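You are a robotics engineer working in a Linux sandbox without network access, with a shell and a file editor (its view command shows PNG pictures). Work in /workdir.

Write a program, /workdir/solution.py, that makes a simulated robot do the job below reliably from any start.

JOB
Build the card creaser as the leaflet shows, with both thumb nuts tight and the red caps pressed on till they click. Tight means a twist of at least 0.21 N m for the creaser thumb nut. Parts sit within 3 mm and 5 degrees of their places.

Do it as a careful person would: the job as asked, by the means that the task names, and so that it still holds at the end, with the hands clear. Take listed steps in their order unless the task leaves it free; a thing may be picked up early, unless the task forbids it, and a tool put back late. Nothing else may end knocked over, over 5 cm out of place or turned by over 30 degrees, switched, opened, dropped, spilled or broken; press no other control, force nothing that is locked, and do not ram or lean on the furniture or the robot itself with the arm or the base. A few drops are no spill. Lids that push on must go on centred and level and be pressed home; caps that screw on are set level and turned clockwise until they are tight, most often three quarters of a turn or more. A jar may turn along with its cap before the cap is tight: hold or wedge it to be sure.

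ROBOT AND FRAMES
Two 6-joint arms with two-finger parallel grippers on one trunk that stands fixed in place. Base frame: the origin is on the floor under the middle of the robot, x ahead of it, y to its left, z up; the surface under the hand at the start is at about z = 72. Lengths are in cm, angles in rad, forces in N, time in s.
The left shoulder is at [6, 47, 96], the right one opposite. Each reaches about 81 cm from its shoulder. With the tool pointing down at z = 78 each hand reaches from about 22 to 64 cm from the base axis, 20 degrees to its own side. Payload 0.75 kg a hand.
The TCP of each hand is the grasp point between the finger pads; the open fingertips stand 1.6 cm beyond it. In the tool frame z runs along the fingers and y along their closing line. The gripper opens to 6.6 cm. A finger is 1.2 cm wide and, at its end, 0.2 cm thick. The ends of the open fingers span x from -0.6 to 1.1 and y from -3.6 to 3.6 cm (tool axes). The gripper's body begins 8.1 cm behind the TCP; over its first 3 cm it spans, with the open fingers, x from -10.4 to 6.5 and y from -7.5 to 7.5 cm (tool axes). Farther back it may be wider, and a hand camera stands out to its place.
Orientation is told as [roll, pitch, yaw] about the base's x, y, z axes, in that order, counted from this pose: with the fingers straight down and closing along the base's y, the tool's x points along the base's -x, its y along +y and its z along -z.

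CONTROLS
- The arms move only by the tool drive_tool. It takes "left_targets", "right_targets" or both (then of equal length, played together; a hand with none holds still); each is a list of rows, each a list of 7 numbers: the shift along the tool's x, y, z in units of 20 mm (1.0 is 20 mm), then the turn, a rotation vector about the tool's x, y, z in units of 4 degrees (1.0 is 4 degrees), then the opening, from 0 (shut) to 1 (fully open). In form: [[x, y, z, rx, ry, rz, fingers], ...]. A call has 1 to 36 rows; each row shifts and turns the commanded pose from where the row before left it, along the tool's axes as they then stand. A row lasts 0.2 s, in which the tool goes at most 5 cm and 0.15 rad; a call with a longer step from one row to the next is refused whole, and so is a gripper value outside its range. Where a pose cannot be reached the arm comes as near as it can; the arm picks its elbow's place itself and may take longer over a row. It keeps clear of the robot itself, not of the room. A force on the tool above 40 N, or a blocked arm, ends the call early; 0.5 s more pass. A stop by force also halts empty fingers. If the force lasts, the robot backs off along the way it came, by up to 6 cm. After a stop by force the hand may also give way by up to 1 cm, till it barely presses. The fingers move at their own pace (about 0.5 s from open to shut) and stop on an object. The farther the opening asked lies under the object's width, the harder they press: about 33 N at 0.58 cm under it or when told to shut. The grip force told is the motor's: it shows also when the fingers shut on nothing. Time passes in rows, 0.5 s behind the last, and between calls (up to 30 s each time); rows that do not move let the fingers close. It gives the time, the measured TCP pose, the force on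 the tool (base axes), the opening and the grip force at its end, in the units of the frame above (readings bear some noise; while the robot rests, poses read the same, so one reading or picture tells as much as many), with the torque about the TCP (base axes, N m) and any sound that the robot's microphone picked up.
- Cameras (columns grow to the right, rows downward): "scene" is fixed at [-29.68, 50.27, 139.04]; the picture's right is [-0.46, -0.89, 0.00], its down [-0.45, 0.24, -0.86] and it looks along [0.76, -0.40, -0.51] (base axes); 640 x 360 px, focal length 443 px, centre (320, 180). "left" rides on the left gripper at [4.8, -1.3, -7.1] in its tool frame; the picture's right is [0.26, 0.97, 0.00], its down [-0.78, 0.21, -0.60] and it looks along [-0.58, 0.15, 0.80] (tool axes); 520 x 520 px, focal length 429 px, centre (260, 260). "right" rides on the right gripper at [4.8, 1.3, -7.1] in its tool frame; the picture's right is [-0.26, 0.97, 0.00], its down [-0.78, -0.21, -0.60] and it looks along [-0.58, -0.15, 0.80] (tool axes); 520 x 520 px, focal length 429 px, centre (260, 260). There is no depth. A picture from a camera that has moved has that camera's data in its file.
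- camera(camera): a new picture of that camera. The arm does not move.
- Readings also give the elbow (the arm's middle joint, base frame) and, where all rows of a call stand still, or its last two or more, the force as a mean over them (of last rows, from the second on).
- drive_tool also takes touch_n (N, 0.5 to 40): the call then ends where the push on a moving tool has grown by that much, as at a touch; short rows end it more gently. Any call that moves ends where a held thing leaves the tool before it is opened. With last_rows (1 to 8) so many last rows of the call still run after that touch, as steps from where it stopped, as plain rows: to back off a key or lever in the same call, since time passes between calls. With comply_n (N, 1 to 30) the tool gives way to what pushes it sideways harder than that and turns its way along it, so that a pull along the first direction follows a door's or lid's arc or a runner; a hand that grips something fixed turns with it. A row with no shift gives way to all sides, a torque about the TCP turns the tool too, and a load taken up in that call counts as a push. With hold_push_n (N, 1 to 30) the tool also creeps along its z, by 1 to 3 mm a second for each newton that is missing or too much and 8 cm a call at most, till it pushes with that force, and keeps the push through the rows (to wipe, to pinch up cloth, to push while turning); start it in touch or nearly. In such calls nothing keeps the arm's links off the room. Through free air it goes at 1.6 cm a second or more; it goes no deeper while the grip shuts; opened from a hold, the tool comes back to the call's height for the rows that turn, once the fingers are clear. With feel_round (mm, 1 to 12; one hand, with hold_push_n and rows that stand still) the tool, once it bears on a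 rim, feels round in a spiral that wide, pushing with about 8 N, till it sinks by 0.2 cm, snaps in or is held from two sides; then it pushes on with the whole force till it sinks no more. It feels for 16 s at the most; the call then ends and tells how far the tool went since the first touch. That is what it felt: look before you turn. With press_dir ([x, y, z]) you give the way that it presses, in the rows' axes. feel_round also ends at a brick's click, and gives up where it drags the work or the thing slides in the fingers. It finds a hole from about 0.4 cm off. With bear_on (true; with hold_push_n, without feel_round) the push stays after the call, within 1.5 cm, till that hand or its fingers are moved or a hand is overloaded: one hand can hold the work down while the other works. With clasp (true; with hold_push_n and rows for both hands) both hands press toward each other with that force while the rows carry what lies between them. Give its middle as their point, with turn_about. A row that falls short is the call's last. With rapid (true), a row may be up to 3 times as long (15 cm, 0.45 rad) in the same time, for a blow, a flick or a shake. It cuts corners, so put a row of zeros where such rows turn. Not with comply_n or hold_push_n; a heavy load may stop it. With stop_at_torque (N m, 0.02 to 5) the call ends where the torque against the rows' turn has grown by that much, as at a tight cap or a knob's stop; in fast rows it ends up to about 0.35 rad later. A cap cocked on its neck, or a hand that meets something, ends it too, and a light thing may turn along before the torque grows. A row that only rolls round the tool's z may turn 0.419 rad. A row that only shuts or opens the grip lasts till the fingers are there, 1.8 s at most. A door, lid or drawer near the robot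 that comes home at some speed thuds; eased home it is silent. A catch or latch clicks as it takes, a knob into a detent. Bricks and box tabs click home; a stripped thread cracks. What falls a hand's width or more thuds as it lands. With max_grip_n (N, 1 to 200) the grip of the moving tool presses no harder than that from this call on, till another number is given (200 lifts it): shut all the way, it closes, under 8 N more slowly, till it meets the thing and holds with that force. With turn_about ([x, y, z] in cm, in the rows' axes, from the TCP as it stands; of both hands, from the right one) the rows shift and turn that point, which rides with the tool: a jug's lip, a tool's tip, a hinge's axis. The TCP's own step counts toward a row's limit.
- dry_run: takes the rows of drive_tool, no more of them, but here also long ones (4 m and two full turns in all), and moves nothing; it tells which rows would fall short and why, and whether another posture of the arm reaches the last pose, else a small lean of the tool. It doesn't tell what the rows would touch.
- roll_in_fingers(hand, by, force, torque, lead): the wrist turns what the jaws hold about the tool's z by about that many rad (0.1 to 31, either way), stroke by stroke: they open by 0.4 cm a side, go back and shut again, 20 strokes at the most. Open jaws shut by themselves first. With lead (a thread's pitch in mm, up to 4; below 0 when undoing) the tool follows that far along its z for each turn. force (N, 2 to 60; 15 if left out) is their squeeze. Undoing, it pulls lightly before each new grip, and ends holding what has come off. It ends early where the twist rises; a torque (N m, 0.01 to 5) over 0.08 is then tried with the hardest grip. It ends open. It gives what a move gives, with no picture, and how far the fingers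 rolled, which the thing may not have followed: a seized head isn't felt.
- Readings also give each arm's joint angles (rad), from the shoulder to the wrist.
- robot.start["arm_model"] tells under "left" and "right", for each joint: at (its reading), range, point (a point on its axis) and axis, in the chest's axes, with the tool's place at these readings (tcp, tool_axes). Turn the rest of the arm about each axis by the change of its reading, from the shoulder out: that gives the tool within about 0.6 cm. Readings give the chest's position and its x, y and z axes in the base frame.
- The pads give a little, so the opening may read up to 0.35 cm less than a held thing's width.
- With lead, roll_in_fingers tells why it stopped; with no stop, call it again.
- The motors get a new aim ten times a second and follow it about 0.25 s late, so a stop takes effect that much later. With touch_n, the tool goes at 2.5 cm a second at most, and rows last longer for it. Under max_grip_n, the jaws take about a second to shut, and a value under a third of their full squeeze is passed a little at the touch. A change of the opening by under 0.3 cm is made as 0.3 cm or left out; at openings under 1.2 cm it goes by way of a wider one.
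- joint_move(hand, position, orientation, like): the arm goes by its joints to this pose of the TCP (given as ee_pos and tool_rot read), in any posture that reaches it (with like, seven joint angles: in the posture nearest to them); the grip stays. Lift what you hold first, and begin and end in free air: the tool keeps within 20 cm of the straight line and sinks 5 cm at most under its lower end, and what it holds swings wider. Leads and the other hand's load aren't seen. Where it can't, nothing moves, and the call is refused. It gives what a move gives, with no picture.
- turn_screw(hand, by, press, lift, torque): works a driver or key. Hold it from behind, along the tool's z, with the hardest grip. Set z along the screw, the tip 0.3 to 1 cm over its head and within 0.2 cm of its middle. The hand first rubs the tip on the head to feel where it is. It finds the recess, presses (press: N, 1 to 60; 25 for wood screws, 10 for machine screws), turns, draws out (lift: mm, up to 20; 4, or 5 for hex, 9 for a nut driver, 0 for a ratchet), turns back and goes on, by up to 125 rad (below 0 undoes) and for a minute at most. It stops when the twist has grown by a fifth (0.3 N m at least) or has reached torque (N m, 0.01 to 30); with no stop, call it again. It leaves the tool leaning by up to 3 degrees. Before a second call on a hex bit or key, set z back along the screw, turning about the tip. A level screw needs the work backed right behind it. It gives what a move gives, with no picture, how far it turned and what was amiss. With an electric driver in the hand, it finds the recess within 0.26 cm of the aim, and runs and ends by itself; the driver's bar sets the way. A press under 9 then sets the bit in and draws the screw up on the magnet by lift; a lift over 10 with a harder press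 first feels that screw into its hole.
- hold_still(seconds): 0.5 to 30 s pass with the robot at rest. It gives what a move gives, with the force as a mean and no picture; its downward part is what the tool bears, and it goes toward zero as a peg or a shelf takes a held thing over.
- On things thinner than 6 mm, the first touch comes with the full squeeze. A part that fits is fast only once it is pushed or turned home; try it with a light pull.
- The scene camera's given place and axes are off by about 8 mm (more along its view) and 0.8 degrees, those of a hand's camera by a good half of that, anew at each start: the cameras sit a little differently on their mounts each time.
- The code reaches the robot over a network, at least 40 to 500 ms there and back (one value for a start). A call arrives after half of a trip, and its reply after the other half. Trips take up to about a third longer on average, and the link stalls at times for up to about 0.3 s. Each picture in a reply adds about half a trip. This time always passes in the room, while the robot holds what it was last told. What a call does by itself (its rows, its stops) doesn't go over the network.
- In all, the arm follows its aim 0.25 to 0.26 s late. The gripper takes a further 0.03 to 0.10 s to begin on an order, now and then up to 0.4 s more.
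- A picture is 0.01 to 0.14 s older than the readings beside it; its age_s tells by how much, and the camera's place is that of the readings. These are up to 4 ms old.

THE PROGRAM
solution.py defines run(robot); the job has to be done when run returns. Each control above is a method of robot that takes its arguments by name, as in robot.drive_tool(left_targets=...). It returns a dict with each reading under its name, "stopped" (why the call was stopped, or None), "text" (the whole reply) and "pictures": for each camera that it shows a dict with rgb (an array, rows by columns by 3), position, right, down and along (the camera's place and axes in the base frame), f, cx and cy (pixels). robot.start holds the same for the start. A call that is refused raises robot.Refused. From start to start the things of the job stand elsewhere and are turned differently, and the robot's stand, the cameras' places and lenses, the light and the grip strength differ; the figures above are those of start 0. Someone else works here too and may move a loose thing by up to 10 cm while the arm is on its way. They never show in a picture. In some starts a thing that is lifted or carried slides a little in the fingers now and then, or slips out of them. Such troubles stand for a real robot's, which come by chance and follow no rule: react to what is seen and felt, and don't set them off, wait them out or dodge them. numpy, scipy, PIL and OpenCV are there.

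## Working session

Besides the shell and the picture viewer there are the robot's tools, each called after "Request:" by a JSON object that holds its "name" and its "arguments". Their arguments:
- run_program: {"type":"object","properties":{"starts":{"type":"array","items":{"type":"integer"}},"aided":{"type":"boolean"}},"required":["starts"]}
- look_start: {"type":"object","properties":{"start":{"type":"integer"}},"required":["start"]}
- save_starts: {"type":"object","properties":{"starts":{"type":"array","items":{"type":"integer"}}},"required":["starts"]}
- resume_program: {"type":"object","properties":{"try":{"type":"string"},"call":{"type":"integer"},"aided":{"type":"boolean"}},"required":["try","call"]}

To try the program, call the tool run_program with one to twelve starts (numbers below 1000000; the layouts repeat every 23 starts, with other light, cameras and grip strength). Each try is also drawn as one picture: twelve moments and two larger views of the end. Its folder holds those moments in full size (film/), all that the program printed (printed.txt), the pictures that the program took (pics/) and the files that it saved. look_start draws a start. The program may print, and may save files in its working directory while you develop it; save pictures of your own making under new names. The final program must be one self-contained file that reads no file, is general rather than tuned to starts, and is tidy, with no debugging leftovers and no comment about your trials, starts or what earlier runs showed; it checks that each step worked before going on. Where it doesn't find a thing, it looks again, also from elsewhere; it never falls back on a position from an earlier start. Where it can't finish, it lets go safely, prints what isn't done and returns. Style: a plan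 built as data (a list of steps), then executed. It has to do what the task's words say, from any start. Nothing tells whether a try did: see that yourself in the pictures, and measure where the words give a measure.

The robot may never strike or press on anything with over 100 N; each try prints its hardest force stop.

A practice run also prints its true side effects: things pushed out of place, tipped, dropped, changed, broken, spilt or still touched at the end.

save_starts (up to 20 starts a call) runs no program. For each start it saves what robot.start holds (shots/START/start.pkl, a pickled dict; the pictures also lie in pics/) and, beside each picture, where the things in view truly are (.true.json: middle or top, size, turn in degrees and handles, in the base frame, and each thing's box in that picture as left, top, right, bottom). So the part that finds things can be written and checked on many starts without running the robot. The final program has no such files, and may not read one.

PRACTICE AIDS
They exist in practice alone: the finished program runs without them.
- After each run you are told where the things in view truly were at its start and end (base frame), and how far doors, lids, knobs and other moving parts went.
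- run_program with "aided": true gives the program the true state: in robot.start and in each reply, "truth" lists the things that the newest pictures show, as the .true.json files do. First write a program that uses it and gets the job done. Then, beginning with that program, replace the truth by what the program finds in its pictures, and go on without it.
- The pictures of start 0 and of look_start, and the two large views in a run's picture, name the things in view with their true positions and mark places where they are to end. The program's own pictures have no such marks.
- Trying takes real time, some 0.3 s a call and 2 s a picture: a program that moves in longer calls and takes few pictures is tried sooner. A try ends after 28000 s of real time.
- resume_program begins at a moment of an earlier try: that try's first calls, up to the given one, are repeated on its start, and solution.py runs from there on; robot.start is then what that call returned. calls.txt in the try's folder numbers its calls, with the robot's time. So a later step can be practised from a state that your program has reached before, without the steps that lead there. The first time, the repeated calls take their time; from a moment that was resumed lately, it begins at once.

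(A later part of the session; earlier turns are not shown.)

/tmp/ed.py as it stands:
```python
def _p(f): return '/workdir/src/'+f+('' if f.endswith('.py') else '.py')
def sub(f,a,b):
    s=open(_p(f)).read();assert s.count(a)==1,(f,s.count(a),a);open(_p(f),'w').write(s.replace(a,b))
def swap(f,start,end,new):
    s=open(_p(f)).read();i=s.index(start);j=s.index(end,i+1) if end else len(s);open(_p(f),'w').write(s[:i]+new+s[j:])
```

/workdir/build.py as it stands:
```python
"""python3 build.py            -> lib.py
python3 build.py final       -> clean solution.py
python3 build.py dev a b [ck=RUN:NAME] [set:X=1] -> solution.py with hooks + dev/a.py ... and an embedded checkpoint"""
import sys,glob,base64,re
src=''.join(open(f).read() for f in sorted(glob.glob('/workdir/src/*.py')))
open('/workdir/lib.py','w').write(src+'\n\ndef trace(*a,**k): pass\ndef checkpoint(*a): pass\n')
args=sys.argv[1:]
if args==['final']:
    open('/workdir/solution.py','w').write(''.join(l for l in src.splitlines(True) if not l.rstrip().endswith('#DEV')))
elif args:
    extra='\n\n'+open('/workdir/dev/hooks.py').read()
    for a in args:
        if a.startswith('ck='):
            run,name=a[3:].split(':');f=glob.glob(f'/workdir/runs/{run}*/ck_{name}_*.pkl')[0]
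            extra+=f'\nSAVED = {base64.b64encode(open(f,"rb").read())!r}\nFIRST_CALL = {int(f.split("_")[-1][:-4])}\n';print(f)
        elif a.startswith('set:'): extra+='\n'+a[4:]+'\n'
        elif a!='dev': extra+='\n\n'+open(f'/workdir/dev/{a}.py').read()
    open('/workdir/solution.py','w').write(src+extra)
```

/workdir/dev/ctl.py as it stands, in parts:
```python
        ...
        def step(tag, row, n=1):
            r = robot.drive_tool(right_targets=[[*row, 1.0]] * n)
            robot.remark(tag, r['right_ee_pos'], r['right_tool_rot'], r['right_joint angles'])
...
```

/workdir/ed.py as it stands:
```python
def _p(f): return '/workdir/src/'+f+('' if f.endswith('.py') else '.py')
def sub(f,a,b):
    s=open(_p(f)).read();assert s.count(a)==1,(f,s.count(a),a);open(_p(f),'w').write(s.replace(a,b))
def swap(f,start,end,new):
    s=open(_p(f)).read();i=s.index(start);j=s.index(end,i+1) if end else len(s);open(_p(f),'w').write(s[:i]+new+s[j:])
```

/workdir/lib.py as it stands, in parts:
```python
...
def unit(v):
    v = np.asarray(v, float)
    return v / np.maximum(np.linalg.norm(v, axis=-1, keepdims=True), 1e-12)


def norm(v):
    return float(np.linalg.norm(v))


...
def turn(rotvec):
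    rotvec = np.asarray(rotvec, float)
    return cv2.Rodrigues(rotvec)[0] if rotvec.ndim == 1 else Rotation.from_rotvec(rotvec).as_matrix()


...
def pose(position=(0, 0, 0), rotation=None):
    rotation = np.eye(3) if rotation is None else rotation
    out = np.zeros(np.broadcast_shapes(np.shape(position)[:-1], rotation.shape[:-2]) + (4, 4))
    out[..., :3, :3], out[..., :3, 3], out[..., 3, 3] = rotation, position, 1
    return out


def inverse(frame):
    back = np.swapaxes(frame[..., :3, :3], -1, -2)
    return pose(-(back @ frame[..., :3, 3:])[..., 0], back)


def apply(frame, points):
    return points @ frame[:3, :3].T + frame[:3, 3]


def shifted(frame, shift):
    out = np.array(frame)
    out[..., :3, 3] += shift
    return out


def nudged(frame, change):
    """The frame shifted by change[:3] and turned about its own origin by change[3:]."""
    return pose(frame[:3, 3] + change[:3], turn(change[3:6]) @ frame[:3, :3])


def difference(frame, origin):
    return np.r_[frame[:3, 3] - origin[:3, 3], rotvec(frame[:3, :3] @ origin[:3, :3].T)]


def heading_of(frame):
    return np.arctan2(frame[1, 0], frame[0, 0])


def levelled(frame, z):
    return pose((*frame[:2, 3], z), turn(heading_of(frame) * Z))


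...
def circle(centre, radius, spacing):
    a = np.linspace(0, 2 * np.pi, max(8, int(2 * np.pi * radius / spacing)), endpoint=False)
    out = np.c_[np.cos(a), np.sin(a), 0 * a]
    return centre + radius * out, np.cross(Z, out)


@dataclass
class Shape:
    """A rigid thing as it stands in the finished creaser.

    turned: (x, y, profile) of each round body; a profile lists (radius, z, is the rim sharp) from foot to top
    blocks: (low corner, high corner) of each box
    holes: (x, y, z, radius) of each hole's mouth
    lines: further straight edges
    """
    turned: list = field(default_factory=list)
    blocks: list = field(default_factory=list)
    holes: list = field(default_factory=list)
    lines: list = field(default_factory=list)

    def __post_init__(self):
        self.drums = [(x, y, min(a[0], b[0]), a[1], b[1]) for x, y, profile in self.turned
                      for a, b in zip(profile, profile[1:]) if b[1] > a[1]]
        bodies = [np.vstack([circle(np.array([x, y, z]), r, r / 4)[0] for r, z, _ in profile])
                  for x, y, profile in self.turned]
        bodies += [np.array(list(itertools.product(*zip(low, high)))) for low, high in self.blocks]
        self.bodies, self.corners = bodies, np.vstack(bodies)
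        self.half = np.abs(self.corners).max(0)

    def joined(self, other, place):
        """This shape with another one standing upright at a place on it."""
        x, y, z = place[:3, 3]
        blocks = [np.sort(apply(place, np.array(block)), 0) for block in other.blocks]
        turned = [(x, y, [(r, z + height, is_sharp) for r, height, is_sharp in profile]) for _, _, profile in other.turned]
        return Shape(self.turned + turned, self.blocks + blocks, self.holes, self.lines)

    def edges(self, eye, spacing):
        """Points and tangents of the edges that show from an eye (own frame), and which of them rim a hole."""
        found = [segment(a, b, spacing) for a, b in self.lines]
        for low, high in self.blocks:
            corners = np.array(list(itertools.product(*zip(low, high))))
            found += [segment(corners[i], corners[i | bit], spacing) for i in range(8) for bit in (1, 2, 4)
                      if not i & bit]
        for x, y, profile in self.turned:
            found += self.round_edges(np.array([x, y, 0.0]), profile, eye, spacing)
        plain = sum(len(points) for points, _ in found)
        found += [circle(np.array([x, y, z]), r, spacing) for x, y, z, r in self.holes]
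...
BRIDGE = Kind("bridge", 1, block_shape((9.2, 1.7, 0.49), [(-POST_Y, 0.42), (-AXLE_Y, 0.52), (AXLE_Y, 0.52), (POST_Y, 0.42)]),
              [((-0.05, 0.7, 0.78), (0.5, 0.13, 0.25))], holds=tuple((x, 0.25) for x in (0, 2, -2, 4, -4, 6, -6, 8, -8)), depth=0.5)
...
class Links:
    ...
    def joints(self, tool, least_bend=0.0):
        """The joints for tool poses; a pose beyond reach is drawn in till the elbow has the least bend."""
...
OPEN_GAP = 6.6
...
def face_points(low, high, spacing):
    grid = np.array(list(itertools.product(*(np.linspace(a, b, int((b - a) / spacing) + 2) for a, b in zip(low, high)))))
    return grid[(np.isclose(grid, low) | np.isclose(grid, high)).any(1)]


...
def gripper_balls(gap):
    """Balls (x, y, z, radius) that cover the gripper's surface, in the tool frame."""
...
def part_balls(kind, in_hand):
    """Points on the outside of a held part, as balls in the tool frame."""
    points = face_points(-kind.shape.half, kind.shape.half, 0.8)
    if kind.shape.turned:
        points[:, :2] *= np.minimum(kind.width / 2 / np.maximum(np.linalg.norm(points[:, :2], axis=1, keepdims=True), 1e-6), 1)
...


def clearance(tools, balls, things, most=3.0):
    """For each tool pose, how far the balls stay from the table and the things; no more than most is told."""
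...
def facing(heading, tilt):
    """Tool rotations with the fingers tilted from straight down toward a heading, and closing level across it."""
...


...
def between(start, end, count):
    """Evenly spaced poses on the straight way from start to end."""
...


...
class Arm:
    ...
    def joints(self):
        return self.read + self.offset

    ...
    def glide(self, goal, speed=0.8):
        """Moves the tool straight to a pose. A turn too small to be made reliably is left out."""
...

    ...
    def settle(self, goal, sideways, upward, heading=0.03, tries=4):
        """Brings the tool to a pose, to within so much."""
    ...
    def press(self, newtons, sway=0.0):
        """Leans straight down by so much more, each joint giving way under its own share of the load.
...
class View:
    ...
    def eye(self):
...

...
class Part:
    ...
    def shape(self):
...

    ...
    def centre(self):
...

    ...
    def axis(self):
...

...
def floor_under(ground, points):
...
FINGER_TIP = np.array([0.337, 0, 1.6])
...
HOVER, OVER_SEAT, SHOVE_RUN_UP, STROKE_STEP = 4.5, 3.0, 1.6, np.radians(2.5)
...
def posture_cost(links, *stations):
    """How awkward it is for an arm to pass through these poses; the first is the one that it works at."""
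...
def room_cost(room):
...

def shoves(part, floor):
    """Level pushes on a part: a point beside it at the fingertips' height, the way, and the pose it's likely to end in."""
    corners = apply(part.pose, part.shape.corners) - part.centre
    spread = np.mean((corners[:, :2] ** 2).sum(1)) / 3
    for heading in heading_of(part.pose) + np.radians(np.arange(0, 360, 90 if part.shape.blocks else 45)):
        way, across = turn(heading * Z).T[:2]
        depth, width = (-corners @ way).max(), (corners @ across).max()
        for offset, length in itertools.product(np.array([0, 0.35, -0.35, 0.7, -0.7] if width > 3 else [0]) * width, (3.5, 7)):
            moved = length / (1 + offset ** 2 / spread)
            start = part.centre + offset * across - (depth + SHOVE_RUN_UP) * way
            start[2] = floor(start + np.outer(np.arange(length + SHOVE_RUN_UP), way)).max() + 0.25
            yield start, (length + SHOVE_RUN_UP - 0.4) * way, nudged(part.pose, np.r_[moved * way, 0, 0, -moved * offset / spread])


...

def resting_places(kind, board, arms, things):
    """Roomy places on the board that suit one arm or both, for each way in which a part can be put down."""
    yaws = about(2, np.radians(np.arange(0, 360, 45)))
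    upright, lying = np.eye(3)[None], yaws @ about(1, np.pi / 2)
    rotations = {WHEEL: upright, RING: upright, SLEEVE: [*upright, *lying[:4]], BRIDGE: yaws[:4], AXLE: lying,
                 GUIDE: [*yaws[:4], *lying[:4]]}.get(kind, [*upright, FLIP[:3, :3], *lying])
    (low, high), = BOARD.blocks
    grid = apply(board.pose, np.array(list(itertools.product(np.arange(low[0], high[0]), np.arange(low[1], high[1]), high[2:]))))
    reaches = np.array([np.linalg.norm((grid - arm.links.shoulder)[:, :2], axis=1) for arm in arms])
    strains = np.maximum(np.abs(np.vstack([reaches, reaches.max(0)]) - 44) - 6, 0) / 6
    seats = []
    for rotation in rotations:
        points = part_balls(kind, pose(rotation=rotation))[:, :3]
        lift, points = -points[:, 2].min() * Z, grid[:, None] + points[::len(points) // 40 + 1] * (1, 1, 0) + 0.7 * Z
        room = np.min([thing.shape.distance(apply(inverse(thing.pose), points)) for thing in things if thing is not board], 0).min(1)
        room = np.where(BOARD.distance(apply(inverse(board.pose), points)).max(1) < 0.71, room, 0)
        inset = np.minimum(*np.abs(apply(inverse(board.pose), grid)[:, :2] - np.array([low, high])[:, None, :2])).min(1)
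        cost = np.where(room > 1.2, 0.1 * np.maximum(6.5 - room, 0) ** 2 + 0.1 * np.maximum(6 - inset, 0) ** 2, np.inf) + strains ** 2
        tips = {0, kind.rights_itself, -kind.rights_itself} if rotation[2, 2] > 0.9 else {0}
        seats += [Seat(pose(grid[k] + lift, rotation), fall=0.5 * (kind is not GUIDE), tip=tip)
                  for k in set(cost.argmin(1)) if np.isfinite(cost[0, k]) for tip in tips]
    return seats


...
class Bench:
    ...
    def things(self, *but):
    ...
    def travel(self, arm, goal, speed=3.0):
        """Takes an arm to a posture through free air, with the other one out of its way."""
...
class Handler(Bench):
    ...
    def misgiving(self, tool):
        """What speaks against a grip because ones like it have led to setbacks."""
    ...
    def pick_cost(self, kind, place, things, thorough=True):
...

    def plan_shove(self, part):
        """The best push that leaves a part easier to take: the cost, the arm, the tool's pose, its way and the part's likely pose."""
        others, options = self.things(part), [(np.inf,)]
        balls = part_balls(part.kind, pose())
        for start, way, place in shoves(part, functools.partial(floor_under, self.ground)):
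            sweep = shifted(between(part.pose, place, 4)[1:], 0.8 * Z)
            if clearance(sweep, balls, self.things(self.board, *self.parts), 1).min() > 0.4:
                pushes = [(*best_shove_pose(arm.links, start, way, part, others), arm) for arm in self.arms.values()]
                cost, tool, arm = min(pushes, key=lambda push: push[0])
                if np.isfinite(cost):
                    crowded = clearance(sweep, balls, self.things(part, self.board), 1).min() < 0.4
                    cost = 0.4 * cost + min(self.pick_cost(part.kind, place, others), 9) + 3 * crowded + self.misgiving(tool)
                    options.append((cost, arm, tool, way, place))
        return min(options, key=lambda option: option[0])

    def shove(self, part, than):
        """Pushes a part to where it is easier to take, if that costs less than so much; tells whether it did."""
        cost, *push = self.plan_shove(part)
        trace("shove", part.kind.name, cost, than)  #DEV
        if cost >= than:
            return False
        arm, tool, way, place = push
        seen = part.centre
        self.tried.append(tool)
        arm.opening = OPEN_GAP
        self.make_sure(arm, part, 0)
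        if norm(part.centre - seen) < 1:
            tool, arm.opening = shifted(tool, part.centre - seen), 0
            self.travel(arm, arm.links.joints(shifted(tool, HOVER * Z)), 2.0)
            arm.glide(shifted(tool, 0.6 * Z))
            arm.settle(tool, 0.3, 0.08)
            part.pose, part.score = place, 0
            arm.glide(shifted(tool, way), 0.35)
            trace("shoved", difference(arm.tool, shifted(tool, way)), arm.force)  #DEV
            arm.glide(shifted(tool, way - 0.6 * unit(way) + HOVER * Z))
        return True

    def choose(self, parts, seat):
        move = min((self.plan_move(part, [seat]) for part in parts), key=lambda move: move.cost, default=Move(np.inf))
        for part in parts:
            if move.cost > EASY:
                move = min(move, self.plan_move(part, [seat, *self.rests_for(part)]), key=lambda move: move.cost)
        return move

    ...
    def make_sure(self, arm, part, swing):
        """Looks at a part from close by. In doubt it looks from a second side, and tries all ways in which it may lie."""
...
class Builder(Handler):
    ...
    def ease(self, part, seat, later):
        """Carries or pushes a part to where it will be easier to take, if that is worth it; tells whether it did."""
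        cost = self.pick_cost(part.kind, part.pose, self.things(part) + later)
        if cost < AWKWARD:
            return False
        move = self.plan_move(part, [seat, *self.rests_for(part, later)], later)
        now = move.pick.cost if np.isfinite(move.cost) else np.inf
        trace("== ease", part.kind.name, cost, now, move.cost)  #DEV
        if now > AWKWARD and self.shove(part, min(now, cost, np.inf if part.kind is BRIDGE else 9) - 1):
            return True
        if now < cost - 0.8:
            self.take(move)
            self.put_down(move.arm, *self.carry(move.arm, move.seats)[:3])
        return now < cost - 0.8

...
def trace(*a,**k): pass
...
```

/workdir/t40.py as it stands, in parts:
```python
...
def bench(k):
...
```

```bash
cd /workdir && cat > /tmp/e1.py <<'EOF'
from ed import *
swap('i_plan','def shoves(part, floor):','def resting_places(','''@dataclass
class Shove:
    """A level push on a part with the shut fingertips: where it starts, its way, and the pose that the part is likely to end in.

    hooked tells that the fingertips pull by a hole in the part's top; else they start beside the part.
    """
    start: np.ndarray
    way: np.ndarray
    place: np.ndarray
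    hooked: bool = False


def slid(part, point, way):
    """The pose of a part that lies flat after one of its points has been led along a way."""
    place, spread = part.pose, np.mean(((apply(part.pose, part.shape.corners) - part.centre)[:, :2] ** 2).sum(1)) / 3
    for share in np.arange(0, 1, 0.1):
        lever = np.cross(Z, point + share * way - place[:3, 3])
        shift = np.linalg.solve(np.eye(3) + np.outer(lever, lever) / spread, 0.1 * way)
        place = nudged(place, np.r_[shift, 0, 0, lever @ shift / spread])
    return place


def shoves(part, ground):
    """The pushes that may be tried on a part. The bridge may also be pulled to where it lies flat, though not up a step."""
    corners = apply(part.pose, part.shape.corners) - part.centre
    for heading in heading_of(part.pose) + np.radians(np.arange(0, 360, 90 if part.shape.blocks else 45)):
        way, across = turn(heading * Z).T[:2]
        depth, width = (-corners @ way).max(), (corners @ across).max()
        for offset, length in itertools.product(np.array([0, 0.35, -0.35, 0.7, -0.7] if width > 3 else [0]) * width, (3.5, 7)):
            point = part.centre + offset * across - depth * way
            start = point - SHOVE_RUN_UP * way
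            start[2] = floor_under(ground, start + np.outer(np.arange(length + SHOVE_RUN_UP), way)).max() + 0.25
            yield Shove(start, (length + SHOVE_RUN_UP - 0.4) * way, slid(part, point, length * way))
    mouths = [np.array(hole[:3]) for hole in part.shape.holes if part.kind is BRIDGE and hole[2] * part.axis[2] > 0]
    for mouth, way, length in itertools.product(mouths, circle(0, 1, 0.5)[0], (3, 5.5)):
        start = apply(part.pose, mouth)
        place = slid(part, start, length * way)
        around = face_points(-part.shape.half - 0.6, part.shape.half + 0.6, 2)
        floors = floor_under(ground, apply(place, around))
        if np.ptp(floors) < 0.1 and floors.max() < part.centre[2] + corners[:, 2].min() + 0.4:
            yield Shove(start, length * way + (floors.max() + part.kind.height - start[2]) * Z,
                        levelled(place, floors.max() + part.kind.height / 2), True)


def best_shove_pose(links, shove, part, things):
    """The cost and the tool's pose for the start of a shove."""
    reach, way = shove.start - links.shoulder, shove.way
    headings, leans = (a.ravel() for a in np.meshgrid(np.arctan2(reach[1], reach[0]) + np.radians(np.arange(-60, 61, 15)),
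                                                      np.radians(np.arange(20 * shove.hooked, 51, 10))))
    if shove.hooked:
        tools = pose(shove.start, facing(headings, leans)) @ pose(-FINGER_TIP - 0.42 * X)
    else:
        tools = pose(shove.start + 0.5 * np.sin(leans)[:, None] * Z, facing(headings, leans)) @ pose(-FINGER_TIP)
    cost = posture_cost(links, tools, shifted(tools, way), shifted(tools, HOVER * Z), shifted(tools, way + HOVER * Z))
    cost[tools[:, :3, 2] @ unit(way) < (0 if shove.hooked else -0.72)] = np.inf
    for shift, obstacles in ((0, things + [part] * (not shove.hooked)), (way / 2, things), (way, things)):
        left = np.isfinite(cost)
        cost[left] += room_cost(clearance(shifted(tools[left], shift + 0.3 * shove.hooked * Z), gripper_balls(0), obstacles, 1)) / 3
    return cost.min(), tools[cost.argmin()]


''')
swap('n_handle','    def plan_shove(self, part):','    def choose(','''    def plan_shove(self, part):
        """The cost, the arm and the tool's pose for the shove that leaves a part easiest to take, and that shove."""
        others, options = self.things(part), [(np.inf,)]
        balls = part_balls(part.kind, pose())
        for shove in shoves(part, self.ground):
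            sweep = shifted(between(part.pose, shove.place, 4)[1:], 0.8 * Z)
            if clearance(sweep, balls, self.things(self.board, *self.parts), 1).min() > 0.4:
                pushes = [(*best_shove_pose(arm.links, shove, part, others), arm) for arm in self.arms.values()]
                cost, tool, arm = min(pushes, key=lambda push: push[0])
                if np.isfinite(cost):
                    crowded = clearance(sweep, balls, self.things(part, self.board), 1).min() < 0.4
                    cost = 0.4 * cost + min(self.pick_cost(part.kind, shove.place, others), 9) + 3 * crowded
                    options.append((cost + self.misgiving(tool) - shove.hooked, arm, tool, shove))
        return min(options, key=lambda option: option[0])

    def shove(self, part, than):
        """Pushes a part to where it is easier to take, if that costs less than so much; tells whether it did."""
        cost, *plan = self.plan_shove(part)
        trace("shove", part.kind.name, cost, than)  #DEV
        if cost >= than:
            return False
        (arm, tool, shove), seen = plan, part.centre
        self.tried.append(tool)
        arm.opening = OPEN_GAP
        self.make_sure(arm, part, 0)
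        if norm(part.centre - seen) < 1:
            tool, arm.opening, load = shifted(tool, part.centre - seen + 0.3 * shove.hooked * Z), 0, 5 * shove.hooked
            self.travel(arm, arm.links.joints(shifted(tool, HOVER * Z)), 2.0)
            arm.glide(shifted(tool, 0.6 * Z))
            arm.settle(tool, 0.1 if shove.hooked else 0.3, 0.1)
            part.pose, part.score = shove.place, 0
            arm.press(load)
            arm.glide(shifted(arm.tool, shove.way), 0.35)
            trace("shoved", shove.hooked, shove.way, difference(arm.tool, shifted(tool, shove.way)), arm.force)  #DEV
            arm.press(-load)
            arm.glide(shifted(arm.tool, HOVER * Z - 0.6 * unit(shove.way)))
        return True

''')
EOF
cd /tmp && python3 e1.py && cd /workdir && python3 build.py && cat t47.py
```

```text
"""offline: make_way decisions + whole plan with ideal execution"""
from t40 import *
import lib
class Sim(Builder):
    def recover(s):
        for p in s.parts: p.score=1
    def take(s,m): s.m=m;m.part.pose=m.pick.frame
    def carry(s,arm,seats):
        m=s.m;g=squared_up(inverse(m.pick.tool)@m.pick.frame)
        o=[(seat_options(arm.links,m.part.kind,q,inverse(g)[None],s.things(m.part))[0][0]+q.work_left,q) for q in seats];c,q=min(o,key=lambda o:o[0]);s.c=c
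        return q,None,None
    def put_down(s,arm,seat,*a):
        m=s.m;s.out.append(f'{m.part.kind.name}{(m.part.centre-s.base[:3,3])[:2].round().astype(int).tolist()}:{m.pick.cost:.1f}+{s.c:.1f}>{(seat.pose-s.base)[:2,3].round().astype(int).tolist()}'+('L' if seat.pose[2,2]<.5 else ''));m.part.pose=seat.pose
    def shove(s,part,than):
        cost,*push=s.plan_shove(part)
        s.out.append(f'SHOVE {part.kind.name}{(part.centre-s.base[:3,3])[:2].round().astype(int).tolist()} {cost:.1f}<{than:.1f}'+(f' {push[0].hand} {push[2][:2].round(1)} turn {np.degrees(difference(push[3],part.pose)[5]):.0f}' if push else ''))
        if cost<than: part.pose=push[3]
        return cost<than
def sim(k):
    b=bench(k);b.__class__=Sim;b.out=[];b.fitted=[];b.leans={1:0*X,-1:0*X};t=time.time();steps=leaflet()
    b.make_way(steps);b.out.append(f'| {time.time()-t:.0f}s')
    for step in steps if FULL else ():
        for tr in range(5):
            parts=[p for p in b.parts if p.kind is step.kind];m=b.choose(parts,step.seat(b.base));part=parts[0]
            if not np.isfinite(m.cost): b.out.append(f'{step.kind.name}:INF');break
            part=m.part;b.take(m);q=b.carry(m.arm,m.seats)[0]
            if q.entry:
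                if m.cost>3.3 or not np.isfinite(b.c): b.out.append(f'{step.kind.name}:{m.pick.cost:.1f}+{b.c:.1f}')
                break
            n=len(b.out);b.put_down(m.arm,q)
            if step.kind in(RING,WHEEL) and m.pick.cost<2: del b.out[n:]
        b.parts.remove(part);b.fitted.append(step);b.remodel()
    return f'{k} '+' '.join(b.out)
FULL='full' in sys.argv
if __name__=='__main__':
    with Pool(2) as p:
        for r in p.imap(sim,[int(a) for a in sys.argv[1:] if a!='full'] or range(23)): print(r,flush=True)
```

```bash
cd /workdir && python3 - <<'EOF'
s=open('t47.py').read()
s=s.replace("{push[2][:2].round(1)} turn {np.degrees(difference(push[3],part.pose)[5]):.0f}","hook {push[2].hooked} {push[2].way[:2].round(1)} at {apply(inverse(part.pose),push[2].start)[0]:.1f} turn {np.degrees(difference(push[2].place,part.pose)[5]):.0f}").replace("part.pose=push[3]","part.pose=push[2].place")
open('t47.py','w').write(s)
EOF
export OMP_NUM_THREADS=1; time python3 t58.py bridge 0 3 13 5
```

```text
0 SHOVE bridge[18, -5] 3.9<inf right hook True [ 4.8 -2.8] at 2.2 turn -19 SHOVE bridge[22, -8] 3.3<3.3 right hook True [ 1.5 -2.6] at 2.2 turn -8 | (right hold -4 lean 30) 4.3+0.4 22s
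3 SHOVE bridge[16, 2] 8.9<4.0 left hook False [ 0.9 -4.6] at -3.2 turn 16 (left hold -6 lean 40) bridge[16, 2]:5.0+4.7>[9, 26] | (left hold 0 lean 20) 0.3+0.5 6s
13 SHOVE bridge[17, -3] 0.9<2.0 right hook False [-5.2 -6.4] at 3.2 turn 33 | (right hold -2 lean 10) 0.4+0.1 10s
5 SHOVE bridge[11, -1] 2.5<2.6 left hook True [0.  5.5] at 7.5 turn -0 | (left hold -4 lean 22) 3.3+0.2 17s
real	0m33.851s
user	0m55.016s
sys	0m0.435s
```

```bash
cd /workdir && export OMP_NUM_THREADS=1; cat t40.py | head -30; cat > t60.py <<'EOF'
from t47 import *
for k in range(23):
    b=bench(k);p=[p for p in b.parts if p.kind is BRIDGE][0]
    r=inverse(b.base)@p.pose
    c=apply(r,p.shape.corners)
    print(k,r[:3,3].round(1),'x',r[:3,0].round(2),'z',r[:3,2].round(2),'low',c[:,2].min().round(2),'xrange',c[:,0].min().round(1),c[:,0].max().round(1),'cost',round(b.pick_cost(BRIDGE,p.pose,b.things(p)),1))
EOF
python3 t60.py
```

```text
"""offline run through the plan on the 23 layouts"""
from t27 import *
from multiprocessing import Pool
def bench(k):
    base,arms,fixed,parts=world(k)
    b=Builder.__new__(Builder);b.arms=arms;b.board,b.creaser=fixed[:2];b.fixed=fixed+[Thing(BACKDROP,base),Thing(PLATFORM,pose())];b.tried=[];b.parts=parts;b.base=base
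    return b
def sim(k):
    b=bench(k);out=[];t=time.time()
    for step in leaflet():
        for tr in range(4):
            parts=[p for p in b.parts if p.kind is step.kind]
            m=b.choose(parts,step.seat(b.creaser.pose))
            if not np.isfinite(m.cost):
                out.append(f'{step.kind.name}:INF{[(p.centre-b.base[:3,3])[:2].round().tolist() for p in parts]}');part=parts[0];break
            part=m.part;g=inverse(m.pick.frame)@m.pick.tool if step.kind is not BRIDGE else backed(grips(BRIDGE)[0][m.pick.grip],-.6)
            o=[(seat_options(m.arm.links,step.kind,s,g[None],b.things(part))[0][0]+s.work_left,s) for s in m.seats];c,s=min(o,key=lambda o:o[0])
            if m.cost>2.5 or not s.entry or not np.isfinite(c): out.append(f'{step.kind.name}{(part.centre-b.base[:3,3])[:2].round().astype(int).tolist()}:{m.pick.cost:.1f}+{c:.1f}'+('' if s.entry else '>rest'+('L' if s.pose[2,2]<.5 else '')))
            if s.entry: break
            part.pose=s.pose
        b.parts.remove(part)
        if step.kind is NUT:
            c,t_=min([widest_stroke(a.links,apply(b.base,step.place[:3,3]-.45*Z),4.0,b.things()) for a in b.arms.values()],key=lambda s:s[0])
            if c>0.6: out.append(f"stroke:{c:.1f}/{0 if t_ is None else 5*len(t_)}")
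        b.creaser.shape=b.creaser.shape.joined(part.shape,step.place)
    return f'{k} {time.time()-t:.0f}s '+' '.join(out)
if __name__=='__main__':
    with Pool(2) as p:
        for r in p.imap(sim,[int(a) for a in sys.argv[1:]] or range(23)): print(r,flush=True)
0 [17.8 -5.  -1.7] x [-0.09  1.    0.03] z [0.38 0.   0.93] low -3.09 xrange 15.3 20.4 cost inf
1 [11.  -1.  -1.3] x [-0.  1. -0.] z [-0.02  0.    1.  ] low -1.83 xrange 9.2 12.7 cost 0.1
2 [15.5 -4.8 -1.3] x [-0.05  1.   -0.  ] z [-0.01  0.    1.  ] low -1.79 xrange 13.3 17.6 cost 0.3
3 [15.8  2.4 -1.4] x [ 0.98  0.22 -0.  ] z [ 0. -0.  1.] low -1.88 xrange 6.5 25.2 cost 5.0
4 [11.  -1.  -1.3] x [0. 1. 0.] z [-0. -0.  1.] low -1.78 xrange 9.3 12.7 cost 0.4
5 [10.9 -1.  -1.3] x [-0.  1. -0.] z [-0.01  0.    1.  ] low -1.81 xrange 9.2 12.7 cost 3.6
6 [14.9 -8.2 -1.1] x [ 1.   0.1 -0. ] z [0. 0. 1.] low -1.61 xrange 5.6 24.3 cost 0.2
7 [15.2  4.  -1.2] x [-0.76  0.64 -0.  ] z [-0.01 -0.01  1.  ] low -1.74 xrange 7.1 23.4 cost 1.0
8 [17.5 -6.6 -1.4] x [ 0.98  0.12 -0.13] z [0.13 0.   0.99] low -3.11 xrange 8.1 26.8 cost 3.4
9 [10.9 -1.  -1.3] x [-0.  1. -0.] z [-0.01  0.    1.  ] low -1.8 xrange 9.2 12.6 cost 0.4
10 [17.  -0.3 -1.4] x [-0.48  0.87  0.1 ] z [ 0.2  -0.    0.98] low -3.11 xrange 11.0 23.0 cost 2.0
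11 [11.  -1.  -1.3] x [0. 1. 0.] z [-0.01  0.    1.  ] low -1.85 xrange 9.3 12.7 cost 0.0
12 [11.  -1.  -1.3] x [0. 1. 0.] z [ 0. -0.  1.] low -1.83 xrange 9.2 12.7 cost 0.3
13 [16.8 -3.4 -1.3] x [-0.78  0.63  0.  ] z [ 0. -0.  1.] low -1.84 xrange 8.6 25.0 cost 3.0
14 [11.6  2.8 -1.3] x [ 0.22  0.98 -0.  ] z [-0.02  0.01  1.  ] low -1.81 xrange 8.0 15.3 cost 0.5
15 [10.9 -1.  -1.3] x [-0.  1. -0.] z [-0.01  0.    1.  ] low -1.84 xrange 9.2 12.7 cost 0.5
16 [15.6  1.2 -1.2] x [-0.99  0.12  0.  ] z [-0.   -0.01  1.  ] low -1.76 xrange 6.2 24.9 cost 0.1
17 [16.8 -3.8 -1.3] x [ 0.63  0.78 -0.  ] z [-0.    0.01  1.  ] low -1.88 xrange 9.6 23.9 cost 0.2
18 [17.   2.4 -1.3] x [-0.92  0.37  0.12] z [ 0.13 -0.    0.99] low -2.97 xrange 7.8 26.2 cost 0.5
19 [10.9 -0.9 -1.3] x [-0.  1. -0.] z [-0.01  0.    1.  ] low -1.81 xrange 9.2 12.6 cost 1.4
20 [17.3 -5.9 -1.3] x [-0.98  0.15  0.12] z [ 0.12 -0.    0.99] low -2.93 xrange 8.0 26.7 cost 2.2
21 [16.6 -4.7 -1.3] x [ 0.26  0.97 -0.  ] z [-0.  0.  1.] low -1.84 xrange 12.7 20.6 cost 0.9
22 [10.9 -1.1 -1.3] x [ 0.  1. -0.] z [-0.01  0.    1.  ] low -1.85 xrange 9.2 12.7 cost 1.2
```

```bash
cd /workdir && for s in 47 48 50 51 52 53 54 55 56 57; do echo "--- $s"; grep -n -A14 -E "== (bridge|ease bridge)" runs/037_start$s/trace.txt | cut -c1-130 | grep -E "==|gripped|held|seat|setback|shove" | head -9; done
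```

```text
--- 47
--- 48
281:720 1589s == bridge 0.72 right 10.13 1
285-730 1605s gripped 3.33 33.10 [ 0.02  0.09  0.02 -0.    0.   -0.  ]
286-733 1611s held 3.33 0.87 388 [-0.03 -0.01 -0.03  0.    0.   -0.  ]
287-733 1611s seat 0.27 2.74 0.00 0.00 10.08
288-736 1616s held 3.33 0.86 390 [ 0.08  0.   -0.03 -0.01 -0.    0.  ]
--- 50
263:631 1362s == bridge 1.31 right 20.03 1
267-641 1385s gripped 3.37 33.00 [ 0.    0.03  0.03  0.01 -0.01  0.01]
268-644 1390s held 3.37 0.91 373 [-0.05 -0.02  0.04 -0.01  0.01  0.01]
269-644 1390s seat 0.16 2.74 0.00 0.00 20.34
270-647 1395s held 3.37 0.91 376 [ 0.08  0.   -0.05 -0.01 -0.    0.  ]
277-673 1460s held 3.37 0.91 376 [ 0.  0.  0.  0.  0. -0.]
--- 51
3:82 165s == ease bridge 4.46 4.35 8.13
4-82 165s shove bridge 6.09 3.35
5-82 165s == left axle 5.51 right 50.04 1
9-92 212s gripped 0.87 24.40 [-0.05  0.05  0.04 -0.   -0.    0.01]
10-95 218s held 0.87 0.76 153 [-0.02  0.04 -0.04  0.   -0.05 -0.  ]
11-95 218s seat 4.07 1.35 0.00 0.00 50.63
12-98 225s held 0.87 0.82 153 [ 0.01  0.01 -0.02 -0.    0.01  0.  ]
--- 52
265:644 1383s == bridge 0.60 right 19.98 1
269-656 1403s gripped 3.35 21.70 [ 0.15  0.02  0.14  0.02 -0.01 -0.01]
270-659 1408s held 3.35 0.87 386 [ 0.07  0.03 -0.06  0.01  0.   -0.01]
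271-662 1411s held 3.35 0.89 386 [ 0. -0. -0. -0. -0.  0.]
272-662 1411s seat 0.33 2.74 0.00 0.00 20.52
273-665 1419s held 3.35 0.89 386 [ 0.01  0.   -0.   -0.    0.    0.  ]
--- 53
237:571 1395s == bridge 1.95 left 30.16 1
241-582 1424s gripped 3.34 32.80 [ 0.02  0.05  0.03  0.    0.   -0.  ]
242-585 1430s held 3.34 0.90 390 [-0.04  0.05 -0.05  0.   -0.   -0.  ]
243-588 1435s held 3.34 0.92 391 [-0.  0.  0. -0. -0.  0.]
244-588 1435s seat 0.61 2.74 0.00 0.00 30.07
245-591 1442s held 3.34 0.91 390 [ 0.01 -0.   -0.01  0.01  0.   -0.  ]
--- 54
3:82 177s == ease bridge 4.33 4.00 8.51
4-82 177s shove bridge inf 3.00
5-82 177s == left axle 0.59 right 19.94 1
9-93 232s gripped 0.90 27.90 [ 0.05  0.06  0.08  0.01 -0.    0.  ]
10-96 237s held 0.90 0.69 281 [-0.1   0.04 -0.03  0.    0.02 -0.  ]
11-96 237s seat 0.37 1.35 0.00 0.00 21.45
12-99 246s held 0.90 0.81 277 [ 0.15  0.01 -0.04  0.   -0.03 -0.  ]
292:716 1849s == bridge 5.46 right 34.80 1
296-728 1877s setback the bridge lies otherwise than it seemed to
--- 55
286:641 1399s == bridge 0.76 right 19.94 1
290-651 1416s gripped 3.33 32.90 [-0.06 -0.02 -0.07  0.    0.   -0.  ]
291-654 1422s held 3.33 0.88 420 [ 0.11  0.07 -0.03 -0.01 -0.    0.  ]
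292-654 1422s seat 0.27 2.74 0.00 0.00 20.07
293-657 1427s held 3.33 0.86 420 [ 0.    0.   -0.01 -0.01  0.    0.  ]
329:697 1520s == bridge 0.63 right 0.00 1
333-706 1535s gripped 3.33 32.70 [ 0.01  0.01  0.06 -0.    0.    0.  ]
334-709 1540s held 3.33 0.85 413 [ 0.1  -0.   -0.   -0.01 -0.01  0.01]
335-709 1540s seat 0.26 2.74 0.00 0.00 0.71
--- 56
1:81 155s == ease bridge 3.41 4.00 8.27
2-81 155s shove bridge 3.27 2.41
3-81 155s == left axle 0.07 right 9.72 1
7-91 192s gripped 0.86 32.50 [ 0.01  0.03  0.08 -0.   -0.01 -0.  ]
8-94 198s held 0.86 0.74 124 [ 0.64  0.04  3.15  0.02 -0.06 -0.01]
9-97 203s held 0.86 0.70 197 [-0.02 -0.18  3.53  0.08 -0.32  0.  ]
10-97 203s seat 0.16 1.35 0.00 0.00 12.76
11-100 212s held 0.86 0.81 175 [-0.65 -0.29  3.38 -0.01  0.   -0.  ]
12-100 212s seat 0.18 1.35 0.00 0.00 12.30
--- 57
283:670 1418s == bridge 0.44 right 10.03 1
287-681 1436s gripped 3.36 24.00 [-0.08 -0.02 -0.03  0.01 -0.    0.  ]
288-684 1441s held 3.36 0.89 487 [ 0.09  0.07  0.03 -0.   -0.    0.  ]
289-684 1441s seat 0.25 2.74 0.00 0.00 10.70
290-687 1446s held 3.36 0.90 487 [ 0.    0.   -0.01 -0.    0.   -0.  ]
```

```bash
cd /workdir && cat > /tmp/e2.py <<'EOF'
from ed import *
sub('i_plan',"    cost[tools[:, :3, 2] @ unit(way) < (0 if shove.hooked else -0.72)] = np.inf\n","    cost[(tools[:, :3, 2] @ unit(way) < -0.3) & (not shove.hooked)] = np.inf\n")
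sub('n_handle',"def plan_shove(self, part):","def plan_shove(self, part, later):")
sub('n_handle',"cost = 0.4 * cost + min(self.pick_cost(part.kind, shove.place, others), 9) + 3 * crowded\n                    options.append((cost + self.misgiving(tool) - shove.hooked, arm, tool, shove))","cost = 0.4 * cost + min(self.pick_cost(part.kind, shove.place, others + list(later)), 9) + 3 * crowded\n                    options.append((cost + self.misgiving(tool), arm, tool, shove))")
sub('n_handle',"def shove(self, part, than):","def shove(self, part, than, later=()):")
sub('n_handle',"cost, *plan = self.plan_shove(part)","cost, *plan = self.plan_shove(part, later)")
sub('p_build',"np.inf if part.kind is BRIDGE else 9) - 1):","np.inf if part.kind is BRIDGE else 9) - 1, later):")
EOF
cd /tmp && python3 e2.py && cd /workdir && python3 build.py && sed -i 's/def shove(s,part,than):/def shove(s,part,than,later=()):/; s/s.plan_shove(part)/s.plan_shove(part,later)/' t47.py && export OMP_NUM_THREADS=1; time python3 t58.py bridge 0 3 13 5 8 10 20;  python3 t58.py sleeve 9
```

```text
0 SHOVE bridge[18, -5] 4.9<inf right hook True [ 4.8 -2.8] at 2.2 turn -19 SHOVE bridge[22, -8] 4.3<3.3 right hook True [ 1.5 -2.6] at 2.2 turn -8 | (right hold -4 lean 30) 4.3+0.4 24s
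3 SHOVE bridge[16, 2] 13.2<4.0 left hook False [ 0.9 -4.6] at -3.2 turn 16 (left hold -6 lean 40) bridge[16, 2]:5.0+4.7>[9, 26] | (left hold 0 lean 20) 0.3+0.5 6s
13 SHOVE bridge[17, -3] 1.2<2.0 right hook False [-5.2 -6.4] at 3.2 turn 33 | (right hold -2 lean 10) 0.4+0.1 11s
5 SHOVE bridge[11, -1] 1.8<2.6 left hook True [-2.7  4.8] at 7.5 turn 11 | (left hold -4 lean 30) 1.7+0.6 26s
8 SHOVE bridge[17, -6] inf<2.6 | (right hold -4 lean 35) 3.3+1.6 8s
10 | (left hold 4 lean 35) 3.0+2.1 5s
20 | (right hold -4 lean 24) 3.0+0.4 4s
9 | (right hold -0 lean 0) 0.0+0.0 3s
real	0m43.348s
user	1m22.931s
sys	0m0.495s
```

```bash
cd /workdir && python3 build.py dev x5 && (python3 -m pyflakes solution.py 2>&1 | head; python3 -c "import ast;ast.parse(open('solution.py').read())"); cp -r src /tmp/src_041
```

```text
python3.13: No module named pyflakes
```

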